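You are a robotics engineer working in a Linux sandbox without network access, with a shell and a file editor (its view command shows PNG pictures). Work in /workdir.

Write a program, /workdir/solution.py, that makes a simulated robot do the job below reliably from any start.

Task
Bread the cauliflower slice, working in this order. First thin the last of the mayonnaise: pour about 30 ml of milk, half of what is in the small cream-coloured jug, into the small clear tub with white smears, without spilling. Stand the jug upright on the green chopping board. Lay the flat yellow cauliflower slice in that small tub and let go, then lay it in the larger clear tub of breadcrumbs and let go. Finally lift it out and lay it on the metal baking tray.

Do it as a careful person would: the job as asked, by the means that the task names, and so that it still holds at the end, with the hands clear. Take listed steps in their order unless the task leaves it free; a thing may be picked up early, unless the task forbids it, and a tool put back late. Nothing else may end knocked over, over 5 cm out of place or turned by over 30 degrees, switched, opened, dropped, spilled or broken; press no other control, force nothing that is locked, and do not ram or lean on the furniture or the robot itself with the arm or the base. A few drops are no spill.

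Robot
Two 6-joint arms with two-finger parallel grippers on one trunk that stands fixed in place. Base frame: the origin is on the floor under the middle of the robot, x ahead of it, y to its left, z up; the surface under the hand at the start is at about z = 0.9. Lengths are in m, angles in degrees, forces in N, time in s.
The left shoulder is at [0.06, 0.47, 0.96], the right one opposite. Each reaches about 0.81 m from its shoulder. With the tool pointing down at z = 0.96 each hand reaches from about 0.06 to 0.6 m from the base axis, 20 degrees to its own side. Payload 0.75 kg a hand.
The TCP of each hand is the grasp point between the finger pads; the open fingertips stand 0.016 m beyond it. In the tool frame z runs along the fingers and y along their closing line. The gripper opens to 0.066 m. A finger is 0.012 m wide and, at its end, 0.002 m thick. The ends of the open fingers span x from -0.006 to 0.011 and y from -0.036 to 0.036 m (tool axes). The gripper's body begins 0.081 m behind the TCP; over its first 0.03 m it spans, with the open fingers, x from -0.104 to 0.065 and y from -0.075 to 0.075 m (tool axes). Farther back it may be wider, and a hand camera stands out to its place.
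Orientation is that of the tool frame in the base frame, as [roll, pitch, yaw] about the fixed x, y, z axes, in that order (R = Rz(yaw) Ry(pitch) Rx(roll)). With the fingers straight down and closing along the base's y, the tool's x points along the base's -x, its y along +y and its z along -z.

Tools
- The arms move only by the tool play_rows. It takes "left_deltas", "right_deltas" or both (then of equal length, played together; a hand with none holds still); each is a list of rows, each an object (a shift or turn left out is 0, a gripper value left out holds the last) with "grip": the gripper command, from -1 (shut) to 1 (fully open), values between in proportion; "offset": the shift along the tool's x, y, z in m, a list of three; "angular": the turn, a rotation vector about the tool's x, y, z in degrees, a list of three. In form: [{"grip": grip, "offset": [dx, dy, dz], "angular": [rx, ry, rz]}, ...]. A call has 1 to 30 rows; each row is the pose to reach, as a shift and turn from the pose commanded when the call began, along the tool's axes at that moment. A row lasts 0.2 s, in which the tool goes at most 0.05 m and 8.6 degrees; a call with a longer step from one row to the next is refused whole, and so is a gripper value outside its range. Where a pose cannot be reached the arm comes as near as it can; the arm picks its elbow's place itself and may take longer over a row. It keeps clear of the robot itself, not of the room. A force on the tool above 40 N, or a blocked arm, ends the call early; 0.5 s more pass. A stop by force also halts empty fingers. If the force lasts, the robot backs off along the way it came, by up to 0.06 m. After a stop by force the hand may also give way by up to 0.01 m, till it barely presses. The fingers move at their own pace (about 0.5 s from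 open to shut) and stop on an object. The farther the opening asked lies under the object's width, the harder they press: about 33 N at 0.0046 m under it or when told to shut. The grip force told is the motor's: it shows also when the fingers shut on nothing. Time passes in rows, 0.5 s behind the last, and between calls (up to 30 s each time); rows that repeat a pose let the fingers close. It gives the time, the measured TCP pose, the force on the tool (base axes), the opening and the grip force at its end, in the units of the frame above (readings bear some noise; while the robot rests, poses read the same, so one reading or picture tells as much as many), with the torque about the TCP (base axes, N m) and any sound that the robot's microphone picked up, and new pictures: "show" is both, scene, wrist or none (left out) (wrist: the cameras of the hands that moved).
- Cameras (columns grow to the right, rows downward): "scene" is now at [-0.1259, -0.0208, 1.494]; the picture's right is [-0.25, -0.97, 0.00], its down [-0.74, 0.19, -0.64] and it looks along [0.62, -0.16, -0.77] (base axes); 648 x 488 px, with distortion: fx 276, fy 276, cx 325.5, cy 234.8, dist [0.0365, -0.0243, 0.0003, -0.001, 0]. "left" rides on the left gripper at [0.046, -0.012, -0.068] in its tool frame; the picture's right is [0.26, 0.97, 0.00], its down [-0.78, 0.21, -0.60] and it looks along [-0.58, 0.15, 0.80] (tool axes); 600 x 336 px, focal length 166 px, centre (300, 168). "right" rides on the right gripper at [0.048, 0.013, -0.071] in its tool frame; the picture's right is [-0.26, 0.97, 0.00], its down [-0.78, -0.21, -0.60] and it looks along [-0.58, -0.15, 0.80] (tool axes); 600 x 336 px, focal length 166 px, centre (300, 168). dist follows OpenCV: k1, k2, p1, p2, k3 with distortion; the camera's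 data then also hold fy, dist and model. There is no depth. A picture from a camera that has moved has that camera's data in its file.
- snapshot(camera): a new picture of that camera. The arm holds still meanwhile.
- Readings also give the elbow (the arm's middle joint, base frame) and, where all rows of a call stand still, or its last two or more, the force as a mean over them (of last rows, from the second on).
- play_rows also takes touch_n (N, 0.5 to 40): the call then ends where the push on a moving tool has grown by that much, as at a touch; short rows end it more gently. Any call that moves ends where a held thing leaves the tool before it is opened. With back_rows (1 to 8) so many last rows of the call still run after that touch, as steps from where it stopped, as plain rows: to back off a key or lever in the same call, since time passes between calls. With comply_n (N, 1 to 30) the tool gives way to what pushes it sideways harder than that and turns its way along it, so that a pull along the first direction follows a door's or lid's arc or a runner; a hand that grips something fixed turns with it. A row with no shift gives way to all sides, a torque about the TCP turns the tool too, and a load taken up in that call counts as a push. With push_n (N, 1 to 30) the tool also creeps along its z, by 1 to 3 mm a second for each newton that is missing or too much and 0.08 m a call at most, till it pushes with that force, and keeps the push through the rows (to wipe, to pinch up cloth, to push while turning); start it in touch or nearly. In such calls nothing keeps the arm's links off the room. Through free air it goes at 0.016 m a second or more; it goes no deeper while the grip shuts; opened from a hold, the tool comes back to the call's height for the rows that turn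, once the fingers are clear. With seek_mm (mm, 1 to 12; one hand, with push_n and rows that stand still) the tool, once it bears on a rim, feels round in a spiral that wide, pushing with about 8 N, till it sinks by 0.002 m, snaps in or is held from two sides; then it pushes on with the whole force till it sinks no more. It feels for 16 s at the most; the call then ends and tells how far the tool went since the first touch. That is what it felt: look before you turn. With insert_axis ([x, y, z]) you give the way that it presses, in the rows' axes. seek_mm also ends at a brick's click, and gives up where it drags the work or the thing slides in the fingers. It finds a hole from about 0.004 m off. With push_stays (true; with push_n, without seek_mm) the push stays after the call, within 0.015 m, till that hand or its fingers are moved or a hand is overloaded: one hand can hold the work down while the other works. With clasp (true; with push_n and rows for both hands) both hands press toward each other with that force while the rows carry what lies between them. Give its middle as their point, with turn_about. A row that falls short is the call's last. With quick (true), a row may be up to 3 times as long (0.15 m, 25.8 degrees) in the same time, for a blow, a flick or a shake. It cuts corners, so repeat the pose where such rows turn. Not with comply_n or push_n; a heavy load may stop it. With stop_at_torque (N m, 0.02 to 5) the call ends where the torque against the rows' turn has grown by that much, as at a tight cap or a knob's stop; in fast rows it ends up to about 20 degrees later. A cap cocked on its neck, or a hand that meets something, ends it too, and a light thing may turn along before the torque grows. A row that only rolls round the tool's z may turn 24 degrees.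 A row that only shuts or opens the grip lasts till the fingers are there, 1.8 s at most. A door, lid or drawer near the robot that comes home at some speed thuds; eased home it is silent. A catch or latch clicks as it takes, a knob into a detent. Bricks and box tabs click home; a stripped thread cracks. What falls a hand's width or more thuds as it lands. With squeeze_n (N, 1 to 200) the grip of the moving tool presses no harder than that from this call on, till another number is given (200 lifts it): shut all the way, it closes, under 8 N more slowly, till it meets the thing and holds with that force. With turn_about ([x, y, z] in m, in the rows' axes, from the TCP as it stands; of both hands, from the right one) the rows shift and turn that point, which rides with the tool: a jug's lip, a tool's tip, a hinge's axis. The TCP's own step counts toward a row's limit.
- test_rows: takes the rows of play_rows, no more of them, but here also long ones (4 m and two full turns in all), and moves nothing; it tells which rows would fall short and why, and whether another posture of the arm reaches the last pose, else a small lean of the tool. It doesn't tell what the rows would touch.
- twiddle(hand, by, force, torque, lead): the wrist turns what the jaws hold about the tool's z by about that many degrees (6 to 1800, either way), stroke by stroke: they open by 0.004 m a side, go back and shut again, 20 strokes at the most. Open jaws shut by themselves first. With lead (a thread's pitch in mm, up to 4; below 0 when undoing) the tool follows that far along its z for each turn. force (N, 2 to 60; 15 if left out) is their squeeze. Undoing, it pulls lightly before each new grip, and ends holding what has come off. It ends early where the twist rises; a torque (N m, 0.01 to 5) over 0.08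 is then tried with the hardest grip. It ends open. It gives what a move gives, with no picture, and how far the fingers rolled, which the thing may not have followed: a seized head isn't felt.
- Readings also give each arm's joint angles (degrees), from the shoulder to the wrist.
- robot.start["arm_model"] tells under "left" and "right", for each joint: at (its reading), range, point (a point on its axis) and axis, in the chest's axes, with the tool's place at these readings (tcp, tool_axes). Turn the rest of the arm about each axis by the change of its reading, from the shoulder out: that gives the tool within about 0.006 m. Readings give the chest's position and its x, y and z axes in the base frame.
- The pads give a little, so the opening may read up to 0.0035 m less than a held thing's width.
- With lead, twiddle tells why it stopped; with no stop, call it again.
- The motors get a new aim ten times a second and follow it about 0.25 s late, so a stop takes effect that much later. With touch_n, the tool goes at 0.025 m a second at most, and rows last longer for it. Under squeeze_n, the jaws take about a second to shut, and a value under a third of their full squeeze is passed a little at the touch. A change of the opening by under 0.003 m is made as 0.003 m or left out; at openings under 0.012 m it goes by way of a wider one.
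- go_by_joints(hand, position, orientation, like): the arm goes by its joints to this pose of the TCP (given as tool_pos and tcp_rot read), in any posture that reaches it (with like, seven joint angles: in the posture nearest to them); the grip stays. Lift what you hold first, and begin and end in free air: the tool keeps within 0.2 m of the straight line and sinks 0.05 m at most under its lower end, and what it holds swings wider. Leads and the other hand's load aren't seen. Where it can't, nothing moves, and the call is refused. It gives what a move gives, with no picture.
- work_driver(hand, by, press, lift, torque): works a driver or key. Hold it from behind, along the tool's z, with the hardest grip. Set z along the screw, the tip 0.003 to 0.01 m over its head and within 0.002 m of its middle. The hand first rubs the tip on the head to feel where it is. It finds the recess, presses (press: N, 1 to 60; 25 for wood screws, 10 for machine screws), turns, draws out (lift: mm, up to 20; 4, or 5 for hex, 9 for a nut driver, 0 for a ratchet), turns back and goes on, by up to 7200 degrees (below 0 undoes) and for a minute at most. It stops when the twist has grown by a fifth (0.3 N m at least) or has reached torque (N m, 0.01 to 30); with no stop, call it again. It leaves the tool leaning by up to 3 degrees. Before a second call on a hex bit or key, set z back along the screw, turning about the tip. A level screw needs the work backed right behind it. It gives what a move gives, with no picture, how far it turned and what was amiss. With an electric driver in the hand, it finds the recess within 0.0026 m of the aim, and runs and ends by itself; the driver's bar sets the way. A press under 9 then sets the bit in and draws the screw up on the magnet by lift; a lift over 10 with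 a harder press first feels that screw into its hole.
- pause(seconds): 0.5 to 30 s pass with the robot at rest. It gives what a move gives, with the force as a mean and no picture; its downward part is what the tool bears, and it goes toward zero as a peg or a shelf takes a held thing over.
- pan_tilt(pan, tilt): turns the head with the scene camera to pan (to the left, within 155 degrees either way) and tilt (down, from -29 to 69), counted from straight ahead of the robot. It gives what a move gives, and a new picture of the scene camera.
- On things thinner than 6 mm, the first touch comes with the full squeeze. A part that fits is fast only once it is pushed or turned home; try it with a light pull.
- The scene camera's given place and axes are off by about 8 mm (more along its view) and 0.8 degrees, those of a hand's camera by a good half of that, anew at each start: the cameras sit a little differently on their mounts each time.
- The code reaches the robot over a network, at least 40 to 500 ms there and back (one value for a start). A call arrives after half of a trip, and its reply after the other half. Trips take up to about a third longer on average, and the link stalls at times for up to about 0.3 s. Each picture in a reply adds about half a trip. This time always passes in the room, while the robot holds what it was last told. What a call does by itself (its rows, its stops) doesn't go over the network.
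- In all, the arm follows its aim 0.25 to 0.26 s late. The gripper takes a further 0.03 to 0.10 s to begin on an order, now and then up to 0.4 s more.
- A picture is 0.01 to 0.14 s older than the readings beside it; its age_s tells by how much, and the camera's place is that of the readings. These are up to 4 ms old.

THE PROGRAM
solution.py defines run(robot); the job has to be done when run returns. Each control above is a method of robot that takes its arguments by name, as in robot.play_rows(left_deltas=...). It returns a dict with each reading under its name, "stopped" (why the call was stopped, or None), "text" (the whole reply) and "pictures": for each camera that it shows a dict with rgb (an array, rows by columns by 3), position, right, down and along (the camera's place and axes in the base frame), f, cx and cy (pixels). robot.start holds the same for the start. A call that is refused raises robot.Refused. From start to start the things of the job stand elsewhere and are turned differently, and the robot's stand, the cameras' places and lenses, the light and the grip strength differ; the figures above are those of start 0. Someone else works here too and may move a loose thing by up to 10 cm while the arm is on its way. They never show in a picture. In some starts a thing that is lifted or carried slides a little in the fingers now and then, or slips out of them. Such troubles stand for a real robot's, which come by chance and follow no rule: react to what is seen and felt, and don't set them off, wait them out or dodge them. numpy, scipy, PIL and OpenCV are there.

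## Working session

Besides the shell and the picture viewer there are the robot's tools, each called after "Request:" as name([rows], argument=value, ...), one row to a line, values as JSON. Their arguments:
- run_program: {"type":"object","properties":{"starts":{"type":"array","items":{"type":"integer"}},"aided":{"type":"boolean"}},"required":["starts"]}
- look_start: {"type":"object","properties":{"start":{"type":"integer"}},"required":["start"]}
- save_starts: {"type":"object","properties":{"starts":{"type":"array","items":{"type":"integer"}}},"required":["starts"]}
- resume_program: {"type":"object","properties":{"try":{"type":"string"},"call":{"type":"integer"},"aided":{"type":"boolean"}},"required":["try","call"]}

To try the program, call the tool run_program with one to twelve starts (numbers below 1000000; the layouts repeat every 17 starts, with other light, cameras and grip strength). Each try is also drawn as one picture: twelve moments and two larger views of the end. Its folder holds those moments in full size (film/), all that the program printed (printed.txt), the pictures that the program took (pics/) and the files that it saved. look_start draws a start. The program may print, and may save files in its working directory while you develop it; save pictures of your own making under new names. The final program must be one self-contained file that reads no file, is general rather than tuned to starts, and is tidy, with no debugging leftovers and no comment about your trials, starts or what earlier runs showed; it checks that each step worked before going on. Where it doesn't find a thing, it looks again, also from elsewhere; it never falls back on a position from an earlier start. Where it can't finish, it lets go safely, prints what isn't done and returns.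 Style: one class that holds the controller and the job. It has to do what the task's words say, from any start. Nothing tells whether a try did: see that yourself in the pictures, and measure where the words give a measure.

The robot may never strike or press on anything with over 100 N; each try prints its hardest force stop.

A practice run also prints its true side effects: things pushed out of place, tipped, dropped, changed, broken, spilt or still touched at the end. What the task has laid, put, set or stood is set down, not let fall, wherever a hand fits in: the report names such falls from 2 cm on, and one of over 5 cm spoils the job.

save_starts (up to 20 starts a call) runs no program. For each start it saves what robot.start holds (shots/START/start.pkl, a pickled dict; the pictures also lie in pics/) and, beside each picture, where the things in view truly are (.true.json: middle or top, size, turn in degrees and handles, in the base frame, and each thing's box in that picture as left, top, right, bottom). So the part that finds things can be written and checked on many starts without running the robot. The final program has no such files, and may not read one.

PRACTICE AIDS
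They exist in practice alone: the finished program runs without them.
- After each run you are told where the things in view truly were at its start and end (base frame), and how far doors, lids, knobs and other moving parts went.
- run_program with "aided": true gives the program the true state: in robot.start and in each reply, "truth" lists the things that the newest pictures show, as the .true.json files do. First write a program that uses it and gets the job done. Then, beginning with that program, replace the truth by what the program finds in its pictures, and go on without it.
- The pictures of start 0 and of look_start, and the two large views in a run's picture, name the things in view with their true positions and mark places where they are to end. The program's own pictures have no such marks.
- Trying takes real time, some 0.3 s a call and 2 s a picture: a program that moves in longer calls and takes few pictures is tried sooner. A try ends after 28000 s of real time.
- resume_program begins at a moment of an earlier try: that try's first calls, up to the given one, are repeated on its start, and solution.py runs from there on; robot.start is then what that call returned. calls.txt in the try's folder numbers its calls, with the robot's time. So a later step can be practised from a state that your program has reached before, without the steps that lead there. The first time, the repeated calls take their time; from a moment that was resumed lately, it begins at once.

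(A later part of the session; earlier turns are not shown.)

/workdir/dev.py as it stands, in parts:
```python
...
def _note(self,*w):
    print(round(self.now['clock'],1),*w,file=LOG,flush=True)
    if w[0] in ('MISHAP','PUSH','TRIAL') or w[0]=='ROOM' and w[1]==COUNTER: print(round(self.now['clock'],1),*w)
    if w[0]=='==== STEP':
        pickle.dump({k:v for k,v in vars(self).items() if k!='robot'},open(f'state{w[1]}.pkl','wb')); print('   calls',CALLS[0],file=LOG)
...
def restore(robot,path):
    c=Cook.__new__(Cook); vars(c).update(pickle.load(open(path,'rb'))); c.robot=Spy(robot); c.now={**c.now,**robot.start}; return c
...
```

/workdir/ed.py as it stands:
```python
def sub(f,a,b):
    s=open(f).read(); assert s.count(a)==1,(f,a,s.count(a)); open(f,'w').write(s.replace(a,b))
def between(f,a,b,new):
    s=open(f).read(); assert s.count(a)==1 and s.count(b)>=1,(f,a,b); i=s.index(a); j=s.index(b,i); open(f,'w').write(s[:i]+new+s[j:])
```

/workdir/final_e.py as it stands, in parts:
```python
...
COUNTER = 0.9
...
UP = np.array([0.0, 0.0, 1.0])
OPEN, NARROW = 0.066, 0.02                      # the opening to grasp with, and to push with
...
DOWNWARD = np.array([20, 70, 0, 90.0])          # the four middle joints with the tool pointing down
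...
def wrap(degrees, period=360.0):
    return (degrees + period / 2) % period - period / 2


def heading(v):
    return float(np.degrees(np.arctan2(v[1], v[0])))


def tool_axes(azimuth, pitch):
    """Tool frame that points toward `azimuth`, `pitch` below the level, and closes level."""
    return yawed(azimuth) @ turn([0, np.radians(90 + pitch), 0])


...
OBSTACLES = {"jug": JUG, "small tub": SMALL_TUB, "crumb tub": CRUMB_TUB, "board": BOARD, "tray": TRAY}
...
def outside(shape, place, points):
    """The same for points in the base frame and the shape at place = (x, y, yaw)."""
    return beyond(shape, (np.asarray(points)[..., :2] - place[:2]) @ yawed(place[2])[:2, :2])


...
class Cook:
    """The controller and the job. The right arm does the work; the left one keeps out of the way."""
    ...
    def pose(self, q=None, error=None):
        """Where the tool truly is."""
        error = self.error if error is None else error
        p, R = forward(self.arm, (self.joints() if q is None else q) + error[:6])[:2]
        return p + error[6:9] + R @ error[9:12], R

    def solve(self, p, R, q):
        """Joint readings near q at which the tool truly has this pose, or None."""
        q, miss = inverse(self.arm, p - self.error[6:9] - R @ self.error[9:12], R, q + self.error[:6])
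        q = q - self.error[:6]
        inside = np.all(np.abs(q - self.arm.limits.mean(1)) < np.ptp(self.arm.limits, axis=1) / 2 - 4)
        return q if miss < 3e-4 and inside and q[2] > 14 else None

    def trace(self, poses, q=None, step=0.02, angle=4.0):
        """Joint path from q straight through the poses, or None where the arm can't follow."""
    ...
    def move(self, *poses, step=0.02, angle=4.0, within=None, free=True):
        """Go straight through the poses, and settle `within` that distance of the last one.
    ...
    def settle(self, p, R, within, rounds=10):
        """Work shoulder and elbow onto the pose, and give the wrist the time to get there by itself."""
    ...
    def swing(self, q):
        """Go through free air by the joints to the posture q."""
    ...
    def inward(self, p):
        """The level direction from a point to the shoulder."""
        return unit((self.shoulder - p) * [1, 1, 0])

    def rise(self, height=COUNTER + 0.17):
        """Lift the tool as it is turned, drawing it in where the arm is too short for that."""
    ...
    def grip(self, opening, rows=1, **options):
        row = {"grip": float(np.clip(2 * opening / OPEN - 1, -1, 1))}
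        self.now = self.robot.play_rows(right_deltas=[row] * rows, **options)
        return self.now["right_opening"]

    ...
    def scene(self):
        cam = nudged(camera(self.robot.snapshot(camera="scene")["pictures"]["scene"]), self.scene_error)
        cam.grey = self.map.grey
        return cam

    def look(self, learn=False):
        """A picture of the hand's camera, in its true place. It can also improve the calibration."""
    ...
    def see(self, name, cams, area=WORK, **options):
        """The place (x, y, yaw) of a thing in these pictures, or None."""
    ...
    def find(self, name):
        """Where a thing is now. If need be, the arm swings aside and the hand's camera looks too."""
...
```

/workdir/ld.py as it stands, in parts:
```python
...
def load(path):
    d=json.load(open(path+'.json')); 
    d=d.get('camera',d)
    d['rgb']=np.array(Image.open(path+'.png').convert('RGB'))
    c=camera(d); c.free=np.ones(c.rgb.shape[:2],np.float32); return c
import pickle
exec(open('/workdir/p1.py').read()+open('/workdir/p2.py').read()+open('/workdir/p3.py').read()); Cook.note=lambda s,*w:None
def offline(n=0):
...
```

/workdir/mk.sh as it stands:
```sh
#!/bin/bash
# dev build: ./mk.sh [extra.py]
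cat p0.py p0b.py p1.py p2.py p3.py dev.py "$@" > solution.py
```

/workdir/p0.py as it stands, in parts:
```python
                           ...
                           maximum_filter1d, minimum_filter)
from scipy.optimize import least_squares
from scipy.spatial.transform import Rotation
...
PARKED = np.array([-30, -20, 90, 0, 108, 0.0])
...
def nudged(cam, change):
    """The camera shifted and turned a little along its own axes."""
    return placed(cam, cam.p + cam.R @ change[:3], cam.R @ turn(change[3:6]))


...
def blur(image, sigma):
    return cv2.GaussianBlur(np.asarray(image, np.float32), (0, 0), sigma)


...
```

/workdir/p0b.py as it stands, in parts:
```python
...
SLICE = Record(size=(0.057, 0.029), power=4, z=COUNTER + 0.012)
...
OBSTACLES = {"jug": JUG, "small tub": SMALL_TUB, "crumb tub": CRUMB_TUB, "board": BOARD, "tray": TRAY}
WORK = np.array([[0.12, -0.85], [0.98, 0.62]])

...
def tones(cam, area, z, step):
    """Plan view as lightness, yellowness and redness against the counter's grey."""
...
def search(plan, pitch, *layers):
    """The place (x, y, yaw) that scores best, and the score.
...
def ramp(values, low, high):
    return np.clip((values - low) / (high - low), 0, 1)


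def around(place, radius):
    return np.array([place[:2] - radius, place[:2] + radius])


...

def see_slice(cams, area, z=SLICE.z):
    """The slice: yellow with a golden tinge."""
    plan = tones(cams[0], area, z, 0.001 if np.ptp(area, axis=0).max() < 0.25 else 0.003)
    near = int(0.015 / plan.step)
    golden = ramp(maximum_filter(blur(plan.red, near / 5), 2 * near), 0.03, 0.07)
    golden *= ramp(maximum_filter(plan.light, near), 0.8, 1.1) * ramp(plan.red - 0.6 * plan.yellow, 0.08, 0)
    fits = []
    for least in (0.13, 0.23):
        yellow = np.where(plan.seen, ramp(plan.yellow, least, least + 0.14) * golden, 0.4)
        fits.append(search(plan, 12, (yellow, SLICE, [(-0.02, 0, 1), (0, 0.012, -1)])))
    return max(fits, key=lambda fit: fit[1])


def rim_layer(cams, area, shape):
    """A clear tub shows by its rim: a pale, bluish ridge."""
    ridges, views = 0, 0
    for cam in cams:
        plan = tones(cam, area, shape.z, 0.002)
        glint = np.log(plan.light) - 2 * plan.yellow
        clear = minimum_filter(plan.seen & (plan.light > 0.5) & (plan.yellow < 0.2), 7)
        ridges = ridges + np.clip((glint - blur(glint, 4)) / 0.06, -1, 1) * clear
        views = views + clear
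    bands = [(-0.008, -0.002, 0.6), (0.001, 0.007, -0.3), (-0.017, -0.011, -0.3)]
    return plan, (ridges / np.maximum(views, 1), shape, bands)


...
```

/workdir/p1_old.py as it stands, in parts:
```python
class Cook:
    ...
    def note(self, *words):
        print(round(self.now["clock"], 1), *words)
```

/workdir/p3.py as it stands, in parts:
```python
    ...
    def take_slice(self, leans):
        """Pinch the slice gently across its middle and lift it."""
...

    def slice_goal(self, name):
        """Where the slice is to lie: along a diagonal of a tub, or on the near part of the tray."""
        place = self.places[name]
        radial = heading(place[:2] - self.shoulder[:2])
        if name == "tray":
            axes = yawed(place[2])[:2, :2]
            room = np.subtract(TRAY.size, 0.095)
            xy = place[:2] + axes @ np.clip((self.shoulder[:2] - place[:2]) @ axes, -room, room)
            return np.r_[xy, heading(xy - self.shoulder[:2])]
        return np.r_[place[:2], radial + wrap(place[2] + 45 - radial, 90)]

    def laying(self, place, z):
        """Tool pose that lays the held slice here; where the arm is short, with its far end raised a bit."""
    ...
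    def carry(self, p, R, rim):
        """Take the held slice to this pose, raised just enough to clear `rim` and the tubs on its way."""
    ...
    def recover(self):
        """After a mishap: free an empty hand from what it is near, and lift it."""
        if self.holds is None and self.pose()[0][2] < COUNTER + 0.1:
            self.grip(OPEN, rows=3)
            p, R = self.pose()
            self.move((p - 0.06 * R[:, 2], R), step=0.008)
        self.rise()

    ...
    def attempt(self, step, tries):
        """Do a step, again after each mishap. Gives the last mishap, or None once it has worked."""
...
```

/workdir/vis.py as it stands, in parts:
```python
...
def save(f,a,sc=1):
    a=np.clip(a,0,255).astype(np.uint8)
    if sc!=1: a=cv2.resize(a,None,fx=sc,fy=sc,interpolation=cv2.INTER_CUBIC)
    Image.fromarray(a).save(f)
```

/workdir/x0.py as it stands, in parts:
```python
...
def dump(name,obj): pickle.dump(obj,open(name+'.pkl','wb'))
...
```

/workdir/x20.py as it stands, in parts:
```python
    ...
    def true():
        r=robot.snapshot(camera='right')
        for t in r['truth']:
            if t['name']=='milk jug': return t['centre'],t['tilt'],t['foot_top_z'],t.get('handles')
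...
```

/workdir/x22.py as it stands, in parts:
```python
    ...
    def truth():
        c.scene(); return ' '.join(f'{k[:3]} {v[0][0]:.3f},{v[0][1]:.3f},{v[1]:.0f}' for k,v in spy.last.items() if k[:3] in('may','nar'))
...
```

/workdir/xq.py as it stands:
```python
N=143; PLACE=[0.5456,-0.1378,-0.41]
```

View /workdir/v/a.png

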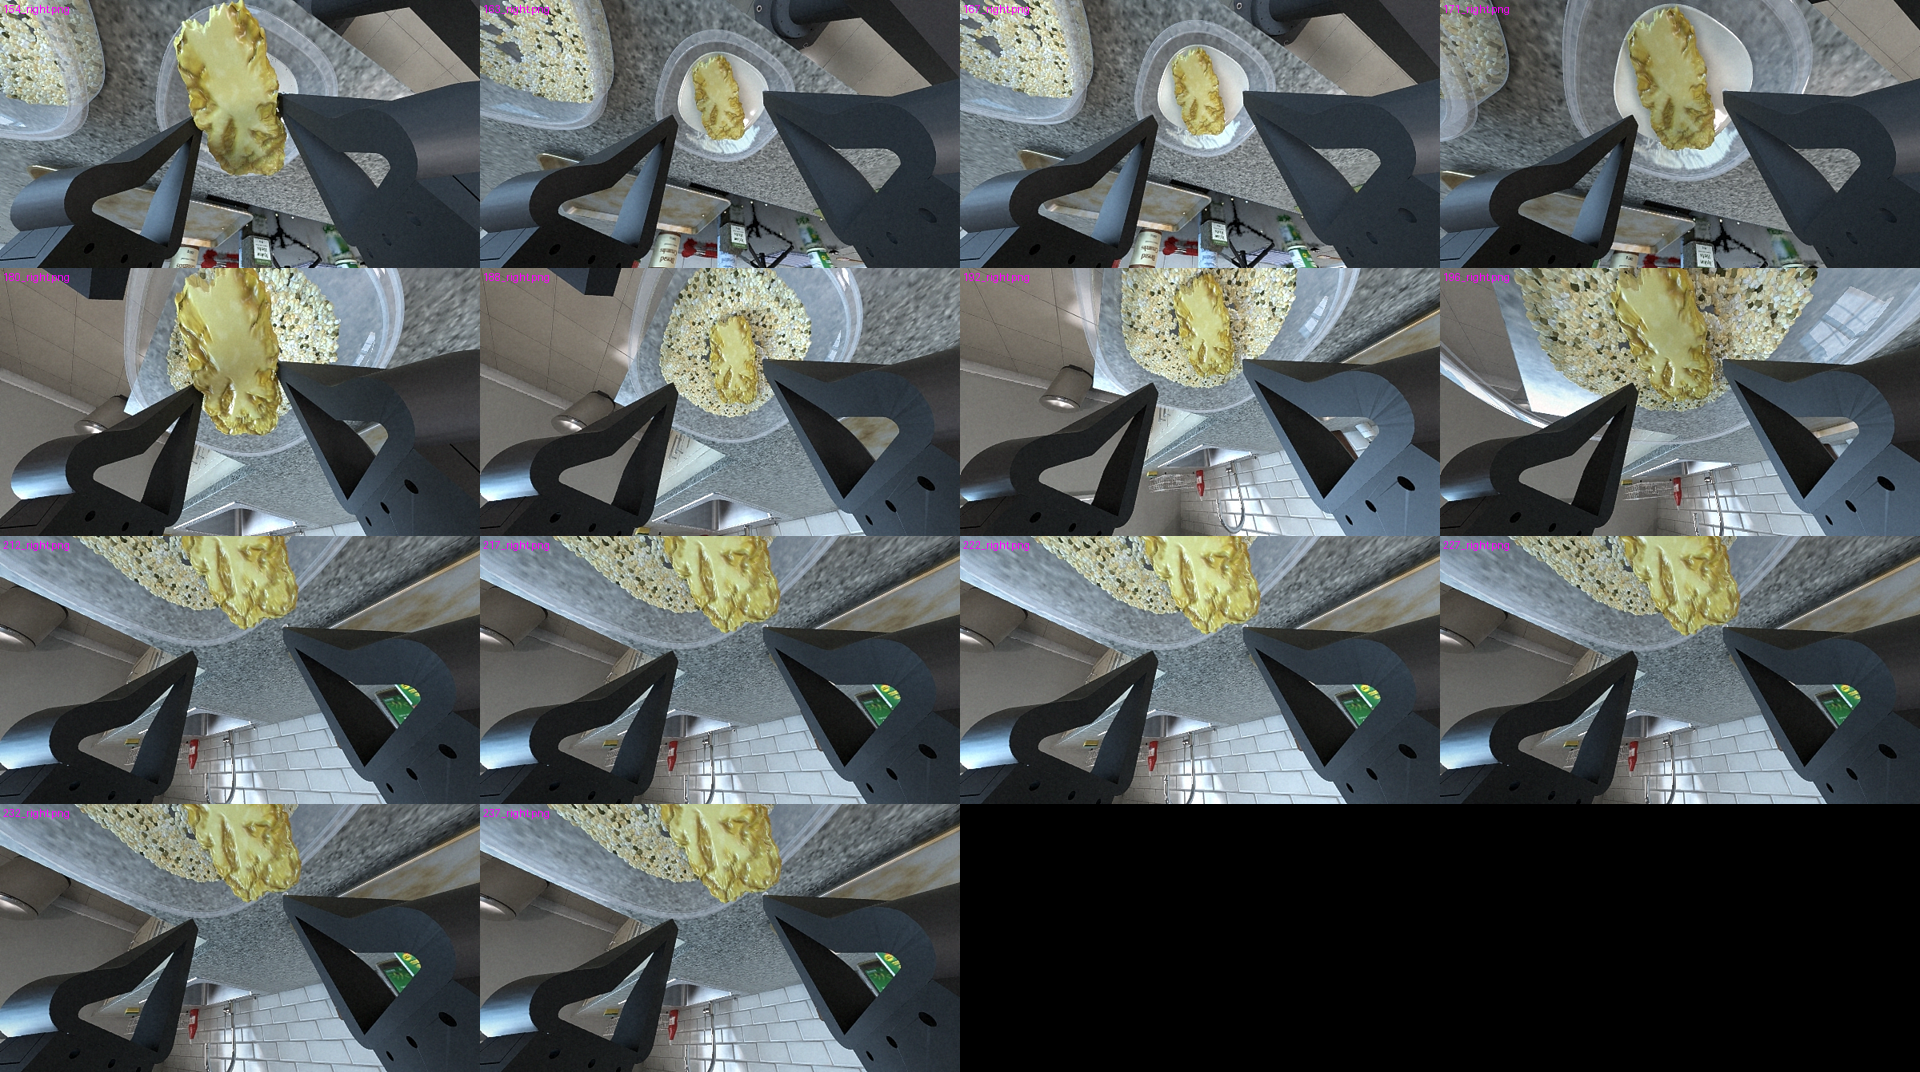

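View /workdir/v/b.png

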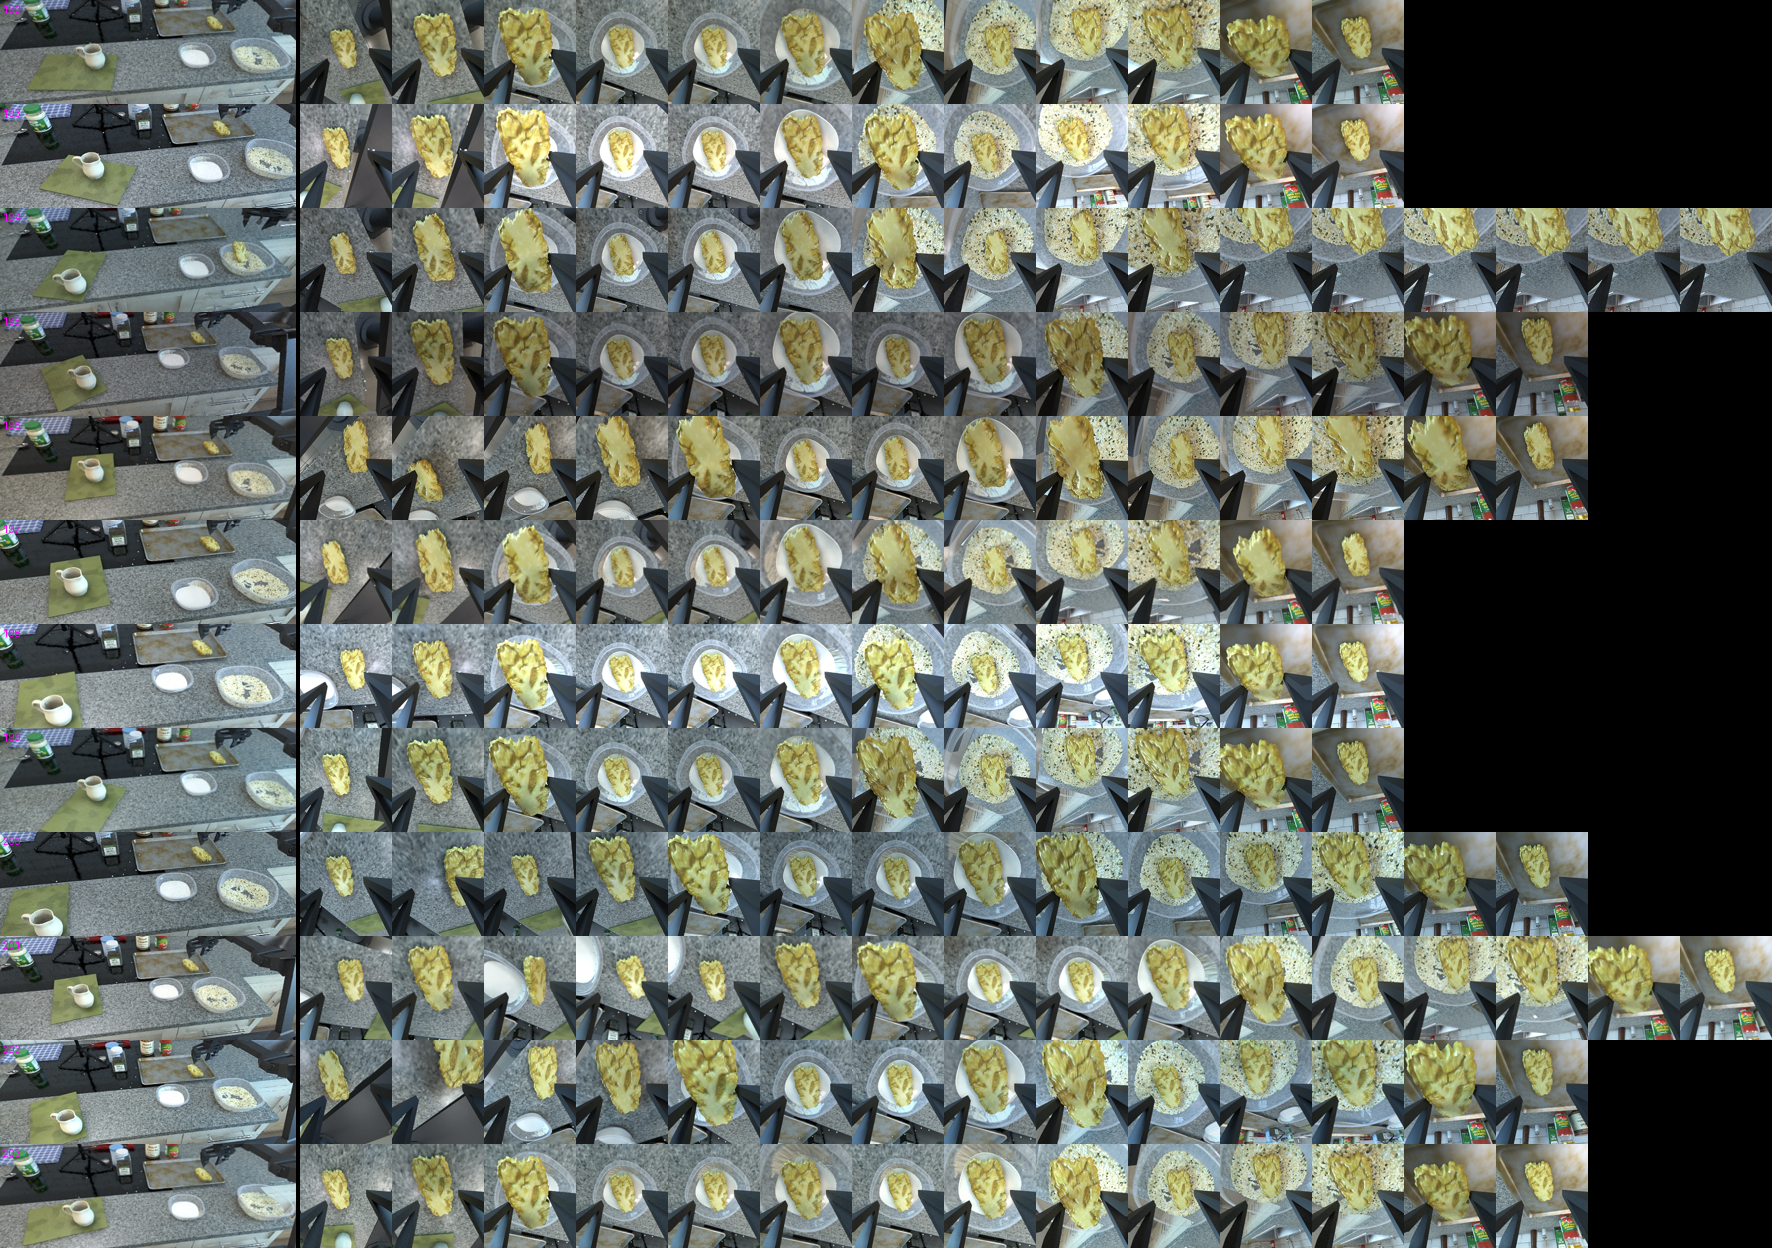

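```bash
cd /workdir; cat x22.py; cat x0.py | head -20; ls runs/076_start194; python - <<'E'
import json,glob
print(json.load(open(glob.glob('shots/1/pics/*scene.true.json')[0])))
E
```

```text
def run(robot):
    # test: do the job up to the slice, then several times lay the slice close to the small tub and let the program take it
    spy=Spy(robot); c=Cook(spy)
    for st in (c.survey,c.pour_milk,c.stand_jug):
        m=c.attempt(st,7)
        if m: print('FAILED',m); return
    c.see('crumb tub',[c.scene()])
    rng=np.random.default_rng(int(abs(robot.start['right_tool_pos'][0])*1e5))
    L=(0,5,10,15,20,25,30)
    def truth():
        c.scene(); return ' '.join(f'{k[:3]} {v[0][0]:.3f},{v[0][1]:.3f},{v[1]:.0f}' for k,v in spy.last.items() if k[:3] in('may','nar'))
    for trial in range(3):
        tub=c.places['small tub']
        for _ in range(3000):
            phi=rng.uniform(0,360); n=yawed(phi)[:,0]; t=yawed(phi+90)[:,0]*rng.choice([-1,1])
            ring=np.array([yawed(a)[:2,0] for a in range(0,360,3)]); 
            rs=np.linspace(0.07,0.09,41)
            rim=np.array([d*rs[np.argmin(np.abs(outside(SMALL_TUB,tub,tub[:2]+rs[:,None]*d)))] for d in ring])
            v=(rim@n[:2]).max()+0.029+rng.uniform(0.0,0.01); u=rng.uniform(-0.05,0.05)
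            goal=np.r_[tub[:2],phi+90]+v*n+u*t; first=goal-(u+0.10)*t
            if min(goal[0],first[0])<0.30 or not c.has_room(first,L) or c.clearance(standing(goal)[0]+np.outer([-.03,.03],t))<0.027: continue
            way=c.way_to_slice(first-0.08*t,L); w2=c.way_to_slice(goal,L)
            if way is None or w2 is None: continue
            p,R=way.pinch; length=u+0.10
            stroke=[(p+0.003*UP+s*t,R) for s in np.linspace(0,length+0.015,6)]
            leave=[(p+length*t+h*UP,R) for h in (0.006,0.06)]
            if c.clearance(finger_flanks(stroke,NARROW))>0.002 and c.trace(stroke+leave,way.posture) is not None: break
        else:
            print('no placement'); break
        def setup():
            if c.holds!='slice': c.take_slice(L)
            radial=heading(first[:2]-c.shoulder[:2]); f=np.r_[first[:2],radial+wrap(first[2]-radial,180)]
            p,R=c.laying(f,COUNTER); c.carry(p+0.075*UP,R); c.measure_held_slice(c.look()); c.set_slice_down(f,COUNTER)
            c.start_on(way); c.grip(NARROW,rows=3); c.move(way.above,step=0.012,within=0.002)
            c.move(stroke[0],stroke[-1],step=0.005,free=False); c.move(*leave,step=0.007); c.grip(OPEN,rows=3)
            c.rise(); c.swing(np.r_[10,c.joints()[1:]])
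        m=c.attempt(setup,3)
        if m: print('setup failed',m); break
        c.see('small tub',[c.scene()],around(tub,0.19))
        c.note('TRIAL',trial,'aim',goal.round(3),truth())
        m=c.attempt(lambda:c.put_slice('small tub',SMALL_TUB),4)
        c.note('TRIAL','done',m,truth())
        if m: break
    c.attempt(c.let_go,2)
import pickle
from PIL import Image
def dump(name,obj): pickle.dump(obj,open(name+'.pkl','wb'))
def drawn(cam,p,R,S=2,size=None):
    im=cv2.resize(cam.rgb,None,fx=S,fy=S,interpolation=cv2.INTER_CUBIC)
    e=(cam.p-p)@R; P=jug_outline(e)[0]; P=P[~against_body(e,P)]; U=project(cam,P@R.T+p)
    for u in U: cv2.circle(im,tuple(((u+0.5)*S).astype(int)),1,(255,0,0) if sample(cam.free,u[None])[0]>.5 else (0,255,0),-1)
    if size:
        m=(U.min(0)+U.max(0))/2; im=cv2.getRectSubPix(im,(size,size),tuple(np.clip((m+.5)*S,0,im.shape[1::-1]).round()))
    return im
def overlay(name,cam,p,R,S=2,size=None): Image.fromarray(drawn(cam,p,R,S,size)).save(name+'.png')
def sheet(name,ims,cols):
    h=max(i.shape[0] for i in ims); w=max(i.shape[1] for i in ims); W=np.zeros((h*((len(ims)+cols-1)//cols),w*cols,3),np.uint8)
    for k,i in enumerate(ims): W[k//cols*h:k//cols*h+i.shape[0],k%cols*w:k%cols*w+i.shape[1]]=np.clip(i if i.ndim==3 else i[...,None],0,255)
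    Image.fromarray(W).save(name+'.png')
def restore(robot,path):
    c=Cook.__new__(Cook); vars(c).update(pickle.load(open(path,'rb'))); c.robot=robot; c.now=robot.start; return c
def jt(r):
    return [(t['centre'],t['yaw'],t['tilt'],t['foot_top_z'],t['handles'],{k:v for k,v in t.items() if k not in('name','centre','yaw','tilt','foot_top_z','handles','size','box')}) for t in r.get('truth',[]) if t['name']=='milk jug']
np.set_printoptions(suppress=True,linewidth=200)
calls.txt
film
film.png
pics
printed.txt
solution.py
{'time_s': 0.0, 'things': [{'name': 'milk jug', 'centre': [0.518, -0.09, 0.95], 'size': [0.115, 0.075, 0.1], 'yaw': 0.0, 'tilt': 0, 'foot_top_z': [0.9, 1.0], 'handles': [[0.571, -0.09, 0.964]], 'box': [305, 189, 333, 235]}, {'name': 'mayonnaise tub', 'centre': [0.388, -0.246, 0.92], 'size': [0.152, 0.149, 0.04], 'yaw': -84.0, 'tilt': 0, 'foot_top_z': [0.9, 0.94], 'box': [355, 220, 421, 270]}, {'name': 'chopping board', 'top': [0.404, 0.243, 0.907], 'size': [0.28, 0.18], 'yaw': -79.0}, {'name': 'narrow cauliflower slice', 'centre': [0.386, -0.063, 0.908], 'size': [0.119, 0.062, 0.016], 'yaw': -120.0, 'tilt': 0, 'foot_top_z': [0.9, 0.916], 'box': [291, 246, 339, 273]}, {'name': 'mayo tub', 'top': [0.388, -0.246, 0.904], 'size': [0.086, 0.084], 'yaw': -84.0}, {'name': 'crumb tub', 'top': [0.362, -0.522, 0.904], 'size': [0.122, 0.13], 'yaw': -123.0}, {'name': 'tray', 'top': [0.67, -0.3, 0.904], 'size': [0.355, 0.235], 'yaw': -90.0}, {'name': 'crumb tub', 'centre': [0.362, -0.522, 0.926], 'size': [0.202, 0.216, 0.052], 'yaw': -123.0, 'tilt': 0, 'foot_top_z': [0.9, 0.952], 'box': [456, 205, 548, 276]}, {'name': 'chopping board', 'centre': [0.404, 0.243, 0.903], 'size': [0.3, 0.2, 0.007], 'yaw': -79.0, 'tilt': 0, 'foot_top_z': [0.9, 0.907], 'box': [112, 227, 256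, 322]}, {'name': 'top right drawer unit drawer', 'centre': [0.459, -0.45, 0.781], 'handles': [[0.212, -0.45, 0.797]], 'moves': 'slides', 'axis': [-1.0, 0.0, 0.0], 'now': 0.0, 'shut_open': [0.0, 0.475], 'box': [392, 293, 553, 336]}, {'name': 'baking tray', 'centre': [0.67, -0.3, 0.909], 'size': [0.39, 0.27, 0.018], 'yaw': -90.0, 'tilt': 0, 'foot_top_z': [0.9, 0.918], 'box': [313, 154, 453, 215]}]}
```

```bash
cd /workdir; for s in 130 161 176 177 174; do echo $s $(grep -A1 "STEP 3" runs/070_start$s/log.txt | tr '\n' ' ') $(ls runs/070_start$s/*.pkl | wc -l); done
cat > x25.py <<'E'

def drop_at(c,spy,leg,d):
    """test: carry the slice along a leg and open the fingers d outside the rim"""
    if c.holds!='slice': c.take_slice((20,25) if leg==3 else (0,5,10,15,20,25,30))
    for n in ('small tub','crumb tub'):
        if n not in c.places: c.see(n,[c.scene()])
    a,b,tub={0:(None,'small tub','small tub'),1:('small tub','crumb tub','small tub'),2:('small tub','crumb tub','crumb tub'),3:('crumb tub','tray','crumb tub')}[leg]
    A=c.slice_goal(a) if a else HOME[0]; B=c.slice_goal(b)
    if not a:
        r=heading(A[:2]-c.shoulder[:2]); A=np.r_[A[:2],r+wrap(A[2]-r,180)]
    s=np.linspace(0,1,200); P=A+s[:,None]*(B-A)
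    g=P[np.argmin(np.abs(outside(OBSTACLES[tub],c.places[tub],P)-d))]
    p,R=c.laying(g,COUNTER+0.004)
    c.carry(p+0.04*UP,R,OBSTACLES[tub].z); c.settle(*c.pose(),0.002)
    c.grip(OPEN,rows=4); c.fallen,c.holds='slice',None
    c.recover()
def slice_truth(out):
    return [t for t in out.get('truth') or [] if 'slice' in t['name']]
HOME=[]
def run(robot):
    c=restore(robot,f'/workdir/runs/{RUN}/state3.pkl'); spy=c.robot
    HOME.append(c.places['slice'])
    for k,(leg,d) in enumerate(DROPS):
        m=c.attempt(lambda:drop_at(c,spy,leg,d),3)
        if m: print('setup',m); break
        try: place=c.find('slice')
        except RuntimeError as e: print(e); break
        cams=[c.scene()]
        rad=heading(place[:2]-c.shoulder[:2]); az=rad+wrap(place[2]-rad,180)
        for h,back in ((0.16,0.06),(0.13,0.03)):
            R=tool_axes(az,90); p=np.r_[place[:2],COUNTER+h]+back*c.inward(np.r_[place[:2],0])
            q=c.solve(p,R,np.r_[rad,DOWNWARD,rad-az])
            if q is None: continue
            c.swing(q); cams.append(c.look())
        t=slice_truth(robot.snapshot(camera='right'))[0]
        p=np.array(t['centre'])+0.055*UP
        if c.trace([(p,R)]) is not None: c.move((p,R)); cams.append(c.look())
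        c.rise()
        print('DROP',leg,d,'scene',place.round(3),'true',t['centre'],t['yaw'],t['tilt'],t['foot_top_z'],'out',[round(float(outside(OBSTACLES[n],c.places[n],np.array(t['centre']))),3) for n in('small tub','crumb tub')])
        pickle.dump(dict(cams=[vars(x) for x in cams],truth=t,place=place,places=c.places),open(f'drop{k}.pkl','wb'))
        if t['tilt']>12: break
E
echo "RUN='070_start130'; DROPS=[(0,0.012),(1,-0.01),(3,-0.03)]" > xq.py; ./mk.sh xq.py x25.py
```

```text
130 191.6 ==== STEP 3 calls 117 6
161 181.4 ==== STEP 3 calls 122 6
176 181.2 ==== STEP 3 calls 124 6
177 233.4 ==== STEP 3 calls 130 6
174 2
```

Request:
resume_program(try="070_start130", call=117, aided=true)

```text
start 130: the program ran to its end; ended at 246 s after 36 calls; force stops 0; side effects: none; picture: runs/077_start130/film.png
truly, at the start (base frame, m): milk jug middle [0.518, -0.04, 0.95], turned 0.0 degrees; mayonnaise tub middle [0.42, -0.17, 0.92], turned -90.0 degrees; chopping board top [0.378, 0.273, 0.907], turned 10.0 degrees; narrow cauliflower slice middle [0.375, -0.038, 0.908], turned -171.0 degrees; mayo tub top [0.42, -0.17, 0.904], turned -90.0 degrees; crumb tub top [0.333, -0.421, 0.904], turned -2.0 degrees; tray top [0.67, -0.25, 0.904], turned -90.0 degrees; crumb tub middle [0.333, -0.421, 0.926], turned -2.0 degrees; chopping board middle [0.378, 0.273, 0.903], turned 10.0 degrees; top right drawer unit drawer middle [0.459, -0.4, 0.781], slid to 0.0 (shut 0.0, open 0.475)
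truly, at the end (base frame, m): milk jug middle [0.32, 0.233, 0.957], turned 63.0 degrees; mayonnaise tub middle [0.42, -0.17, 0.92], turned -90.0 degrees; chopping board top [0.378, 0.273, 0.907], turned 10.0 degrees; narrow cauliflower slice middle [0.37, -0.068, 0.931], turned -170.0 degrees; mayo tub top [0.42, -0.17, 0.904], turned -90.0 degrees; crumb tub top [0.333, -0.421, 0.904], turned -2.0 degrees; tray top [0.67, -0.25, 0.904], turned -90.0 degrees; crumb tub middle [0.333, -0.421, 0.926], turned -2.0 degrees; top right drawer unit drawer middle [0.459, -0.4, 0.781], slid to 0.0 (shut 0.0, open 0.475); kitchen scale tare button middle [0.534, 0.855, 0.919], slid to -0.0 (shut 0.0, open 0.002); chopping board middle [0.378, 0.273, 0.903], turned 10.0 degrees
truly, parts that move: top right drawer unit drawer slides from 0 (shut) to 475 (open) mm: 0 at the start, 0 to 0 on the way, 0 at the end; kitchen scale tare button slides from 0 (shut) to 2 (open) mm: -0 at the start, -0 to -0 on the way, -0 at the end; second right drawer unit drawer slides from 0 (shut) to 475 (open) mm: 0 at the start, 0 to 0 on the way, 0 at the end; right base cupboard door turns from 0 (shut) to 108 (open) degrees: 0 at the start, 0 to 0 on the way, 0 at the end
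203.0 ROOM 0.9 0.0057
the slice is nowhere to be seen
```

```bash
cd /workdir; tail -22 runs/077_start130/log.txt; ls runs/077_start130/pics | grep png | tail -12 | tr '\n' ' '; python - <<'E'
from PIL import Image
import glob
d='runs/077_start130/pics/'
s=sorted(glob.glob(d+'*_scene.png'))[-4:]; w=sorted(glob.glob(d+'*_right.png'))[-4:]
M=Image.new('RGB',(1600,524))
for i,f in enumerate(s): M.paste(Image.open(f).crop((240,170,440,320)).resize((400,300),Image.BICUBIC),(400*i,0))
for i,f in enumerate(w): M.paste(Image.open(f).resize((400,224),Image.BICUBIC),(400*i,300))
M.save('v/a.png')
E
```

```text
210.0 above [1.3 0.7] 1.0
212.3 pinch [ 0.1 -1.7 -1.5] [55. 40. 57. -3. 82. 50.]
215.2 grip 0.0569 5.0
      TRUE narrow cauliflower slice [0.379, -0.038, 0.94] -172.0 1 [0.932, 0.949]
217.3 see crumb tub [ 0.329 -0.417  0.712] 0.41
217.3 laying 0 [51. 32. 62. -3. 85. 32.]
      TRUE narrow cauliflower slice [0.372, -0.047, 0.96] -172.0 1 [0.951, 0.969]
222.5 risen 0.9521 -0.0033
      TRUE narrow cauliflower slice [0.39, -0.087, 0.962] -159.0 0 [0.953, 0.97]
224.5 carried 0.9541 -0.0009
224.5   it [0. 0. 0. 0. 0. 0.] [0.26 2.75 0.22 0.06 0.   0.53] [-1. -1.  1.] [0. 0. 0.]
224.5 settled 0 [0. 0. 0.]
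      TRUE narrow cauliflower slice [0.37, -0.068, 0.931] -170.0 90 [0.899, 0.962]
231.3 see slice [ 0.402 -0.056 12.217] 0.38
234.0 see slice [ 0.384  0.299 24.527] 0.39
234.0 see slice [  0.624  -0.255 117.43 ] 0.28
237.7 see slice [ 0.374 -0.058  6.815] 0.43
237.7 see slice [ 0.376 -0.081  6.47 ] 0.43
241.7 see slice [ 0.384  0.299 24.285] 0.39
241.7 see slice [ 0.926 -0.109 12.228] 0.35
245.5 see slice [ 0.384  0.299 24.232] 0.39
245.5 see slice [ 0.408 -0.83  44.045] 0.22
151_right.png 157_right.png 161_scene.png 169_scene.png 171_scene.png 172_right.png 174_scene.png 175_right.png 178_scene.png 179_right.png 181_scene.png 182_right.png 
```

View /workdir/v/a.png

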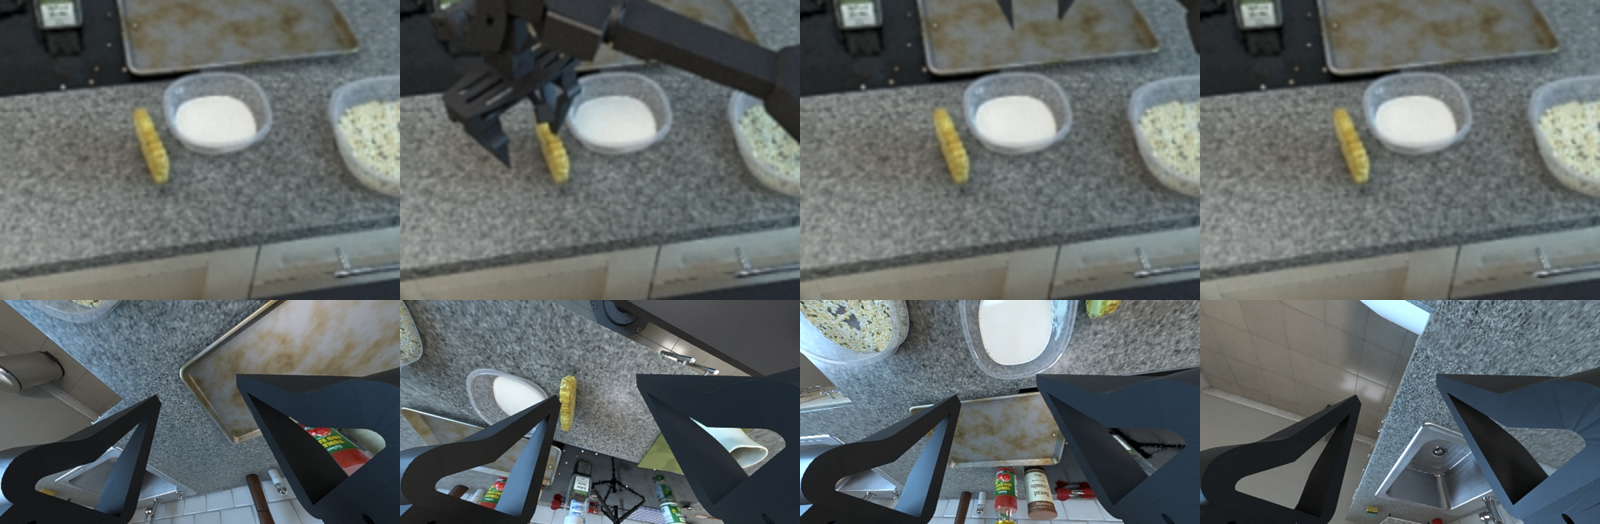

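```bash
cd /workdir; python - <<'E'
from ed import *
sub('p0.py','from scipy.optimize import least_squares','from scipy.optimize import differential_evolution, least_squares')
between('p0b.py','def see_slice(','def rim_layer(','''def golden_yellow(plan, least):
    """Evidence of the slice: more than `least` yellow, with a golden tinge."""
    near = int(0.015 / plan.step)
    golden = ramp(maximum_filter(blur(plan.red, near / 5), 2 * near), 0.03, 0.07)
    golden *= ramp(maximum_filter(plan.light, near), 0.8, 1.1) * ramp(plan.red - 0.6 * plan.yellow, 0.08, 0)
    return np.where(plan.seen, ramp(plan.yellow, least, least + 0.14) * golden, 0.4)


def see_slice(cams, area, z=SLICE.z):
    """The slice, lying flat."""
    plan = tones(cams[0], area, z, 0.001 if np.ptp(area, axis=0).max() < 0.25 else 0.003)
    return max((search(plan, 12, (golden_yellow(plan, least), SLICE, [(-0.02, 0, 1), (0, 0.012, -1)]))
                for least in (0.13, 0.23)), key=lambda fit: fit[1])


def slab(x):
    """Middle, axes and corners of a slice from its position, yaw, pitch and roll."""
    axes = Rotation.from_euler("ZYX", x[3:], degrees=True).as_matrix()
    return Record(middle=x[:3], axes=axes, corners=x[:3] + SLICE_CORNERS @ axes.T)


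def fit_slice(cams, place):
    """Fit a slice near this place, however it lies, to the pictures; gives it and how well it fits."""
    z, step = COUNTER + 0.03, 0.002
    area = around(place, 0.15)
    maps = [golden_yellow(tones(cam, area, z, step), 0.18) - 0.4 for cam in cams]

    def misfit(x):
        corners, covered = slab(x).corners, 0
        for cam, evidence in zip(cams, maps):
            shadow = cam.p + (corners - cam.p) * (z - cam.p[2]) / (corners[:, 2:] - cam.p[2])
            cells = ((shadow[:, :2] - area[0])[:, ::-1] / step * 16).astype(np.int32)
            mask = cv2.fillConvexPoly(np.zeros(evidence.shape, np.uint8), cv2.convexHull(cells), 1, shift=4)
            covered += evidence[mask > 0].sum() / evidence[evidence > 0].sum()
        return -covered / len(cams)

    bounds = [*around(place, 0.05).T, (COUNTER + 0.005, COUNTER + 0.06), place[2] + np.array([-40, 40]),
              (-50, 50), (-100, 100)]
    best = differential_evolution(misfit, bounds, maxiter=70, popsize=12, tol=0, seed=0, polish=False)
    return slab(best.x), -best.fun


''')
sub('p0b.py','WORK = np.array(','''SLICE_CORNERS = np.array([[u * x, v * y, w * 0.007] for x, y in ((0.057, 0.013), (0.046, 0.026), (0.02, 0.028))
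                          for u, v, w in product((1, -1), repeat=3)])
WORK = np.array(''')
E
grep -n "def finger_flanks" -B3 -A3 p0.py | head -20
python - <<'E'
from ed import *
sub('/workdir/p3.py','''    def slice_goal(self, name):
''','''    def size_up_slice(self):
        """Look at the fallen slice from the head and twice from above; gives how it lies."""
        self.rise()
        self.swing(PARKED)
        cams = [self.scene()]
        place = see_slice(cams, around(self.places["slice"], 0.2), COUNTER + 0.025)[0]
        for height, back in ((0.16, 0.06), (0.13, 0.02)):
            above = np.r_[place[:2], COUNTER + height]
            radial = heading(above - self.shoulder)
            aside = np.clip(wrap(place[2] - radial, 180), -45, 45)
            self.swing(self.solve(above + back * self.inward(above), tool_axes(radial + aside, 85),
                                  np.r_[radial, DOWNWARD, -aside]))
            cams.append(self.look())
        lies, fit = fit_slice(cams, place)
        self.note("SIZED", lies.middle.round(4), lies.axes[2].round(2), round(fit, 2), cams, place)
        if fit < 0.4:
            raise RuntimeError("the slice is not where it fell")
        return lies

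    def slice_goal(self, name):
''')
E
cat > x25.py <<'E'

def drop_at(c,spy,leg,d):
    """test: carry the slice along a leg and open the fingers d outside the rim"""
    if c.holds!='slice': c.take_slice((20,25) if leg==3 else (0,5,10,15,20,25,30))
    a,b,tub={0:(None,'small tub','small tub'),1:('small tub','crumb tub','small tub'),2:('small tub','crumb tub','crumb tub'),3:('crumb tub','tray','crumb tub')}[leg]
    A=c.slice_goal(a) if a else HOME[0]; B=c.slice_goal(b)
    if not a:
        r=heading(A[:2]-c.shoulder[:2]); A=np.r_[A[:2],r+wrap(A[2]-r,180)]
    s=np.linspace(0,1,200); P=A+s[:,None]*(B-A)
    g=P[np.argmin(np.abs(outside(OBSTACLES[tub],c.places[tub],P)-d))]
    p,R=c.laying(g,COUNTER+0.004)
    c.carry(p+0.04*UP,R,OBSTACLES[tub].z)
    c.grip(OPEN,rows=4); c.places['slice']=g; c.fallen,c.holds='slice',None
    c.recover()
def slice_truth(out):
    return ([t for t in out.get('truth') or [] if 'slice' in t['name']]+[None])[0]
HOME=[]; K=[0]
def noting(self,*w):
    if w[0]=='SIZED':
        t=slice_truth(self.robot.r.snapshot(camera='right')); K[0]+=1
        pickle.dump(dict(cams=[vars(x) for x in w[4]],truth=t,place=w[5],places=self.places),open(f'drop{K[0]}.pkl','wb'))
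        print(*w[:4],'true',t and (t['centre'],t['yaw'],t['tilt'],t['foot_top_z'],[round(float(outside(OBSTACLES[n],self.places[n],np.array(t['centre']))),3) for n in('small tub','crumb tub')]))
        self.truth=t; w=w[:4]
    if w[0] in ('TOPPLE','LEVEL'): print(*w)
    _note(self,*w)
Cook.note=noting
def run(robot):
    c=restore(robot,f'/workdir/runs/{RUN}/state3.pkl'); spy=c.robot
    HOME.append(c.places['slice']); c.see('crumb tub',[nudged(c.map,c.scene_error)])
    for k,(leg,d) in enumerate(DROPS):
        m=c.attempt(lambda:drop_at(c,spy,leg,d),3)
        if m: print('setup',m); break
        print('DROP',leg,d)
        try: c.size_up_slice()
        except RuntimeError as e: print(e)
        if not c.truth or c.truth['tilt']>12: break
E
echo "RUN='070_start130'; DROPS=[(1,-0.025),(2,-0.03),(0,-0.02),(3,-0.03)]" > xq.py; ./mk.sh xq.py x25.py
```

```text
251-                 [0.015, 0.047, -0.018]])
252-
253-
254:def finger_flanks(poses, opening):
255-    """Points along the outer edges of both fingers in these tool poses."""
256-    edge = np.linspace(FINGER[2:5], FINGER[3:6], 8).reshape(-1, 3) + [0, opening / 2, 0]
257-    return np.vstack([p + edge * [x, y, 1] @ R.T for (p, R), x, y in product(poses, (1, -1), (1, -1))])
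```

Request:
resume_program(try="070_start130", call=117, aided=true)

```text
start 130: the program ran to its end; ended at 333 s after 86 calls; force stops 0; side effects: none; picture: runs/078_start130/film.png
truly, at the start (base frame, m): milk jug middle [0.518, -0.04, 0.95], turned 0.0 degrees; mayonnaise tub middle [0.42, -0.17, 0.92], turned -90.0 degrees; chopping board top [0.378, 0.273, 0.907], turned 10.0 degrees; narrow cauliflower slice middle [0.375, -0.038, 0.908], turned -171.0 degrees; mayo tub top [0.42, -0.17, 0.904], turned -90.0 degrees; crumb tub top [0.333, -0.421, 0.904], turned -2.0 degrees; tray top [0.67, -0.25, 0.904], turned -90.0 degrees; crumb tub middle [0.333, -0.421, 0.926], turned -2.0 degrees; chopping board middle [0.378, 0.273, 0.903], turned 10.0 degrees; top right drawer unit drawer middle [0.459, -0.4, 0.781], slid to 0.0 (shut 0.0, open 0.475)
truly, at the end (base frame, m): milk jug middle [0.32, 0.233, 0.957], turned 63.0 degrees; mayonnaise tub middle [0.42, -0.169, 0.92], turned -91.0 degrees; narrow cauliflower slice middle [0.405, -0.115, 0.948], turned -152.0 degrees; mayo tub top [0.42, -0.169, 0.904], turned -91.0 degrees; crumb tub top [0.333, -0.421, 0.904], turned -1.0 degrees; baking tray middle [0.67, -0.25, 0.909], turned -90.0 degrees; crumb tub middle [0.333, -0.421, 0.926], turned -1.0 degrees; top right drawer unit drawer middle [0.459, -0.4, 0.781], slid to 0.0 (shut 0.0, open 0.475); herb jar lid middle [0.73, 0.05, 1.028], turned -90.0 degrees; herb jar middle [0.73, 0.05, 0.967], turned -90.0 degrees; chopping board middle [0.378, 0.273, 0.903], turned 10.0 degrees; kitchen scale tare button middle [0.534, 0.855, 0.919], slid to -0.0 (shut 0.0, open 0.002)
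truly, parts that move: top right drawer unit drawer slides from 0 (shut) to 475 (open) mm: 0 at the start, 0 to 0 on the way, 0 at the end; kitchen scale tare button slides from 0 (shut) to 2 (open) mm: -0 at the start, -0 to -0 on the way, -0 at the end; right base cupboard door turns from 0 (shut) to 108 (open) degrees: 0 at the start, 0 to 0 on the way, 0 at the end; second right drawer unit drawer slides from 0 (shut) to 475 (open) mm: 0 at the start, 0 to 0 on the way, 0 at the end
203.4 ROOM 0.9 0.0057
DROP 1 -0.025
SIZED [ 0.4196 -0.1657  0.9137] [-0.12  0.23  0.97] 0.93 true ([0.419, -0.167, 0.915], -152.0, 3, [0.903, 0.927], [-0.072, 0.156])
DROP 2 -0.03
SIZED [ 0.3334 -0.393   0.9158] [-0.03  0.14  0.99] 0.93 true ([0.338, -0.397, 0.914], -147.0, 2, [0.904, 0.923], [0.161, -0.087])
DROP 0 -0.02
SIZED [ 0.404  -0.1129  0.9441] [-0.09  0.07  0.99] 0.94 true ([0.405, -0.115, 0.948], -152.0, 0, [0.94, 0.956], [-0.019, 0.203])
318.7 MISHAP the slice is not where it was
327.1 MISHAP the slice is not where it was
332.9 MISHAP the slice is not where it was
setup the slice is not where it was
```

```bash
cd /workdir; echo "RUN='070_start130'; DROPS=[(3,-0.03),(2,-0.015),(0,-0.01)]" > xq.py; ./mk.sh xq.py x25.py
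```

```text
(no output)
```

Request:
resume_program(try="070_start130", call=117, aided=true)

```text
start 130: the program ran to its end; ended at 238 s after 25 calls; force stops 0; side effects: none; picture: runs/079_start130/film.png
truly, at the start (base frame, m): milk jug middle [0.518, -0.04, 0.95], turned 0.0 degrees; mayonnaise tub middle [0.42, -0.17, 0.92], turned -90.0 degrees; chopping board top [0.378, 0.273, 0.907], turned 10.0 degrees; narrow cauliflower slice middle [0.375, -0.038, 0.908], turned -171.0 degrees; mayo tub top [0.42, -0.17, 0.904], turned -90.0 degrees; crumb tub top [0.333, -0.421, 0.904], turned -2.0 degrees; tray top [0.67, -0.25, 0.904], turned -90.0 degrees; crumb tub middle [0.333, -0.421, 0.926], turned -2.0 degrees; chopping board middle [0.378, 0.273, 0.903], turned 10.0 degrees; top right drawer unit drawer middle [0.459, -0.4, 0.781], slid to 0.0 (shut 0.0, open 0.475)
truly, at the end (base frame, m): milk jug middle [0.32, 0.233, 0.957], turned 63.0 degrees; mayonnaise tub middle [0.42, -0.17, 0.92], turned -90.0 degrees; narrow cauliflower slice middle [0.375, -0.408, 0.935], turned -134.0 degrees; mayo tub top [0.42, -0.17, 0.904], turned -90.0 degrees; crumb tub top [0.333, -0.421, 0.904], turned -1.0 degrees; tray top [0.67, -0.25, 0.904], turned -90.0 degrees; crumb tub middle [0.333, -0.421, 0.926], turned -1.0 degrees; top right drawer unit drawer middle [0.459, -0.4, 0.781], slid to 0.0 (shut 0.0, open 0.475); baking tray middle [0.67, -0.25, 0.909], turned -90.0 degrees; second right drawer unit drawer middle [0.459, -0.4, 0.637], slid to 0.0 (shut 0.0, open 0.475); kitchen scale tare button middle [0.534, 0.855, 0.919], slid to -0.0 (shut 0.0, open 0.002); chopping board middle [0.378, 0.273, 0.903], turned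 10.0 degrees
truly, parts that move: top right drawer unit drawer slides from 0 (shut) to 475 (open) mm: 0 at the start, 0 to 0 on the way, 0 at the end; kitchen scale tare button slides from 0 (shut) to 2 (open) mm: -0 at the start, -0 to -0 on the way, -0 at the end; right base cupboard door turns from 0 (shut) to 108 (open) degrees: 0 at the start, 0 to 0 on the way, 0 at the end; second right drawer unit drawer slides from 0 (shut) to 475 (open) mm: 0 at the start, 0 to 0 on the way, 0 at the end
203.8 ROOM 0.9 0.0076
DROP 3 -0.03
SIZED [ 0.3808 -0.4037  0.9175] [0.42 0.36 0.84] 0.7 true ([0.375, -0.408, 0.935], -134.0, 27, [0.897, 0.973], [0.164, -0.056])
```

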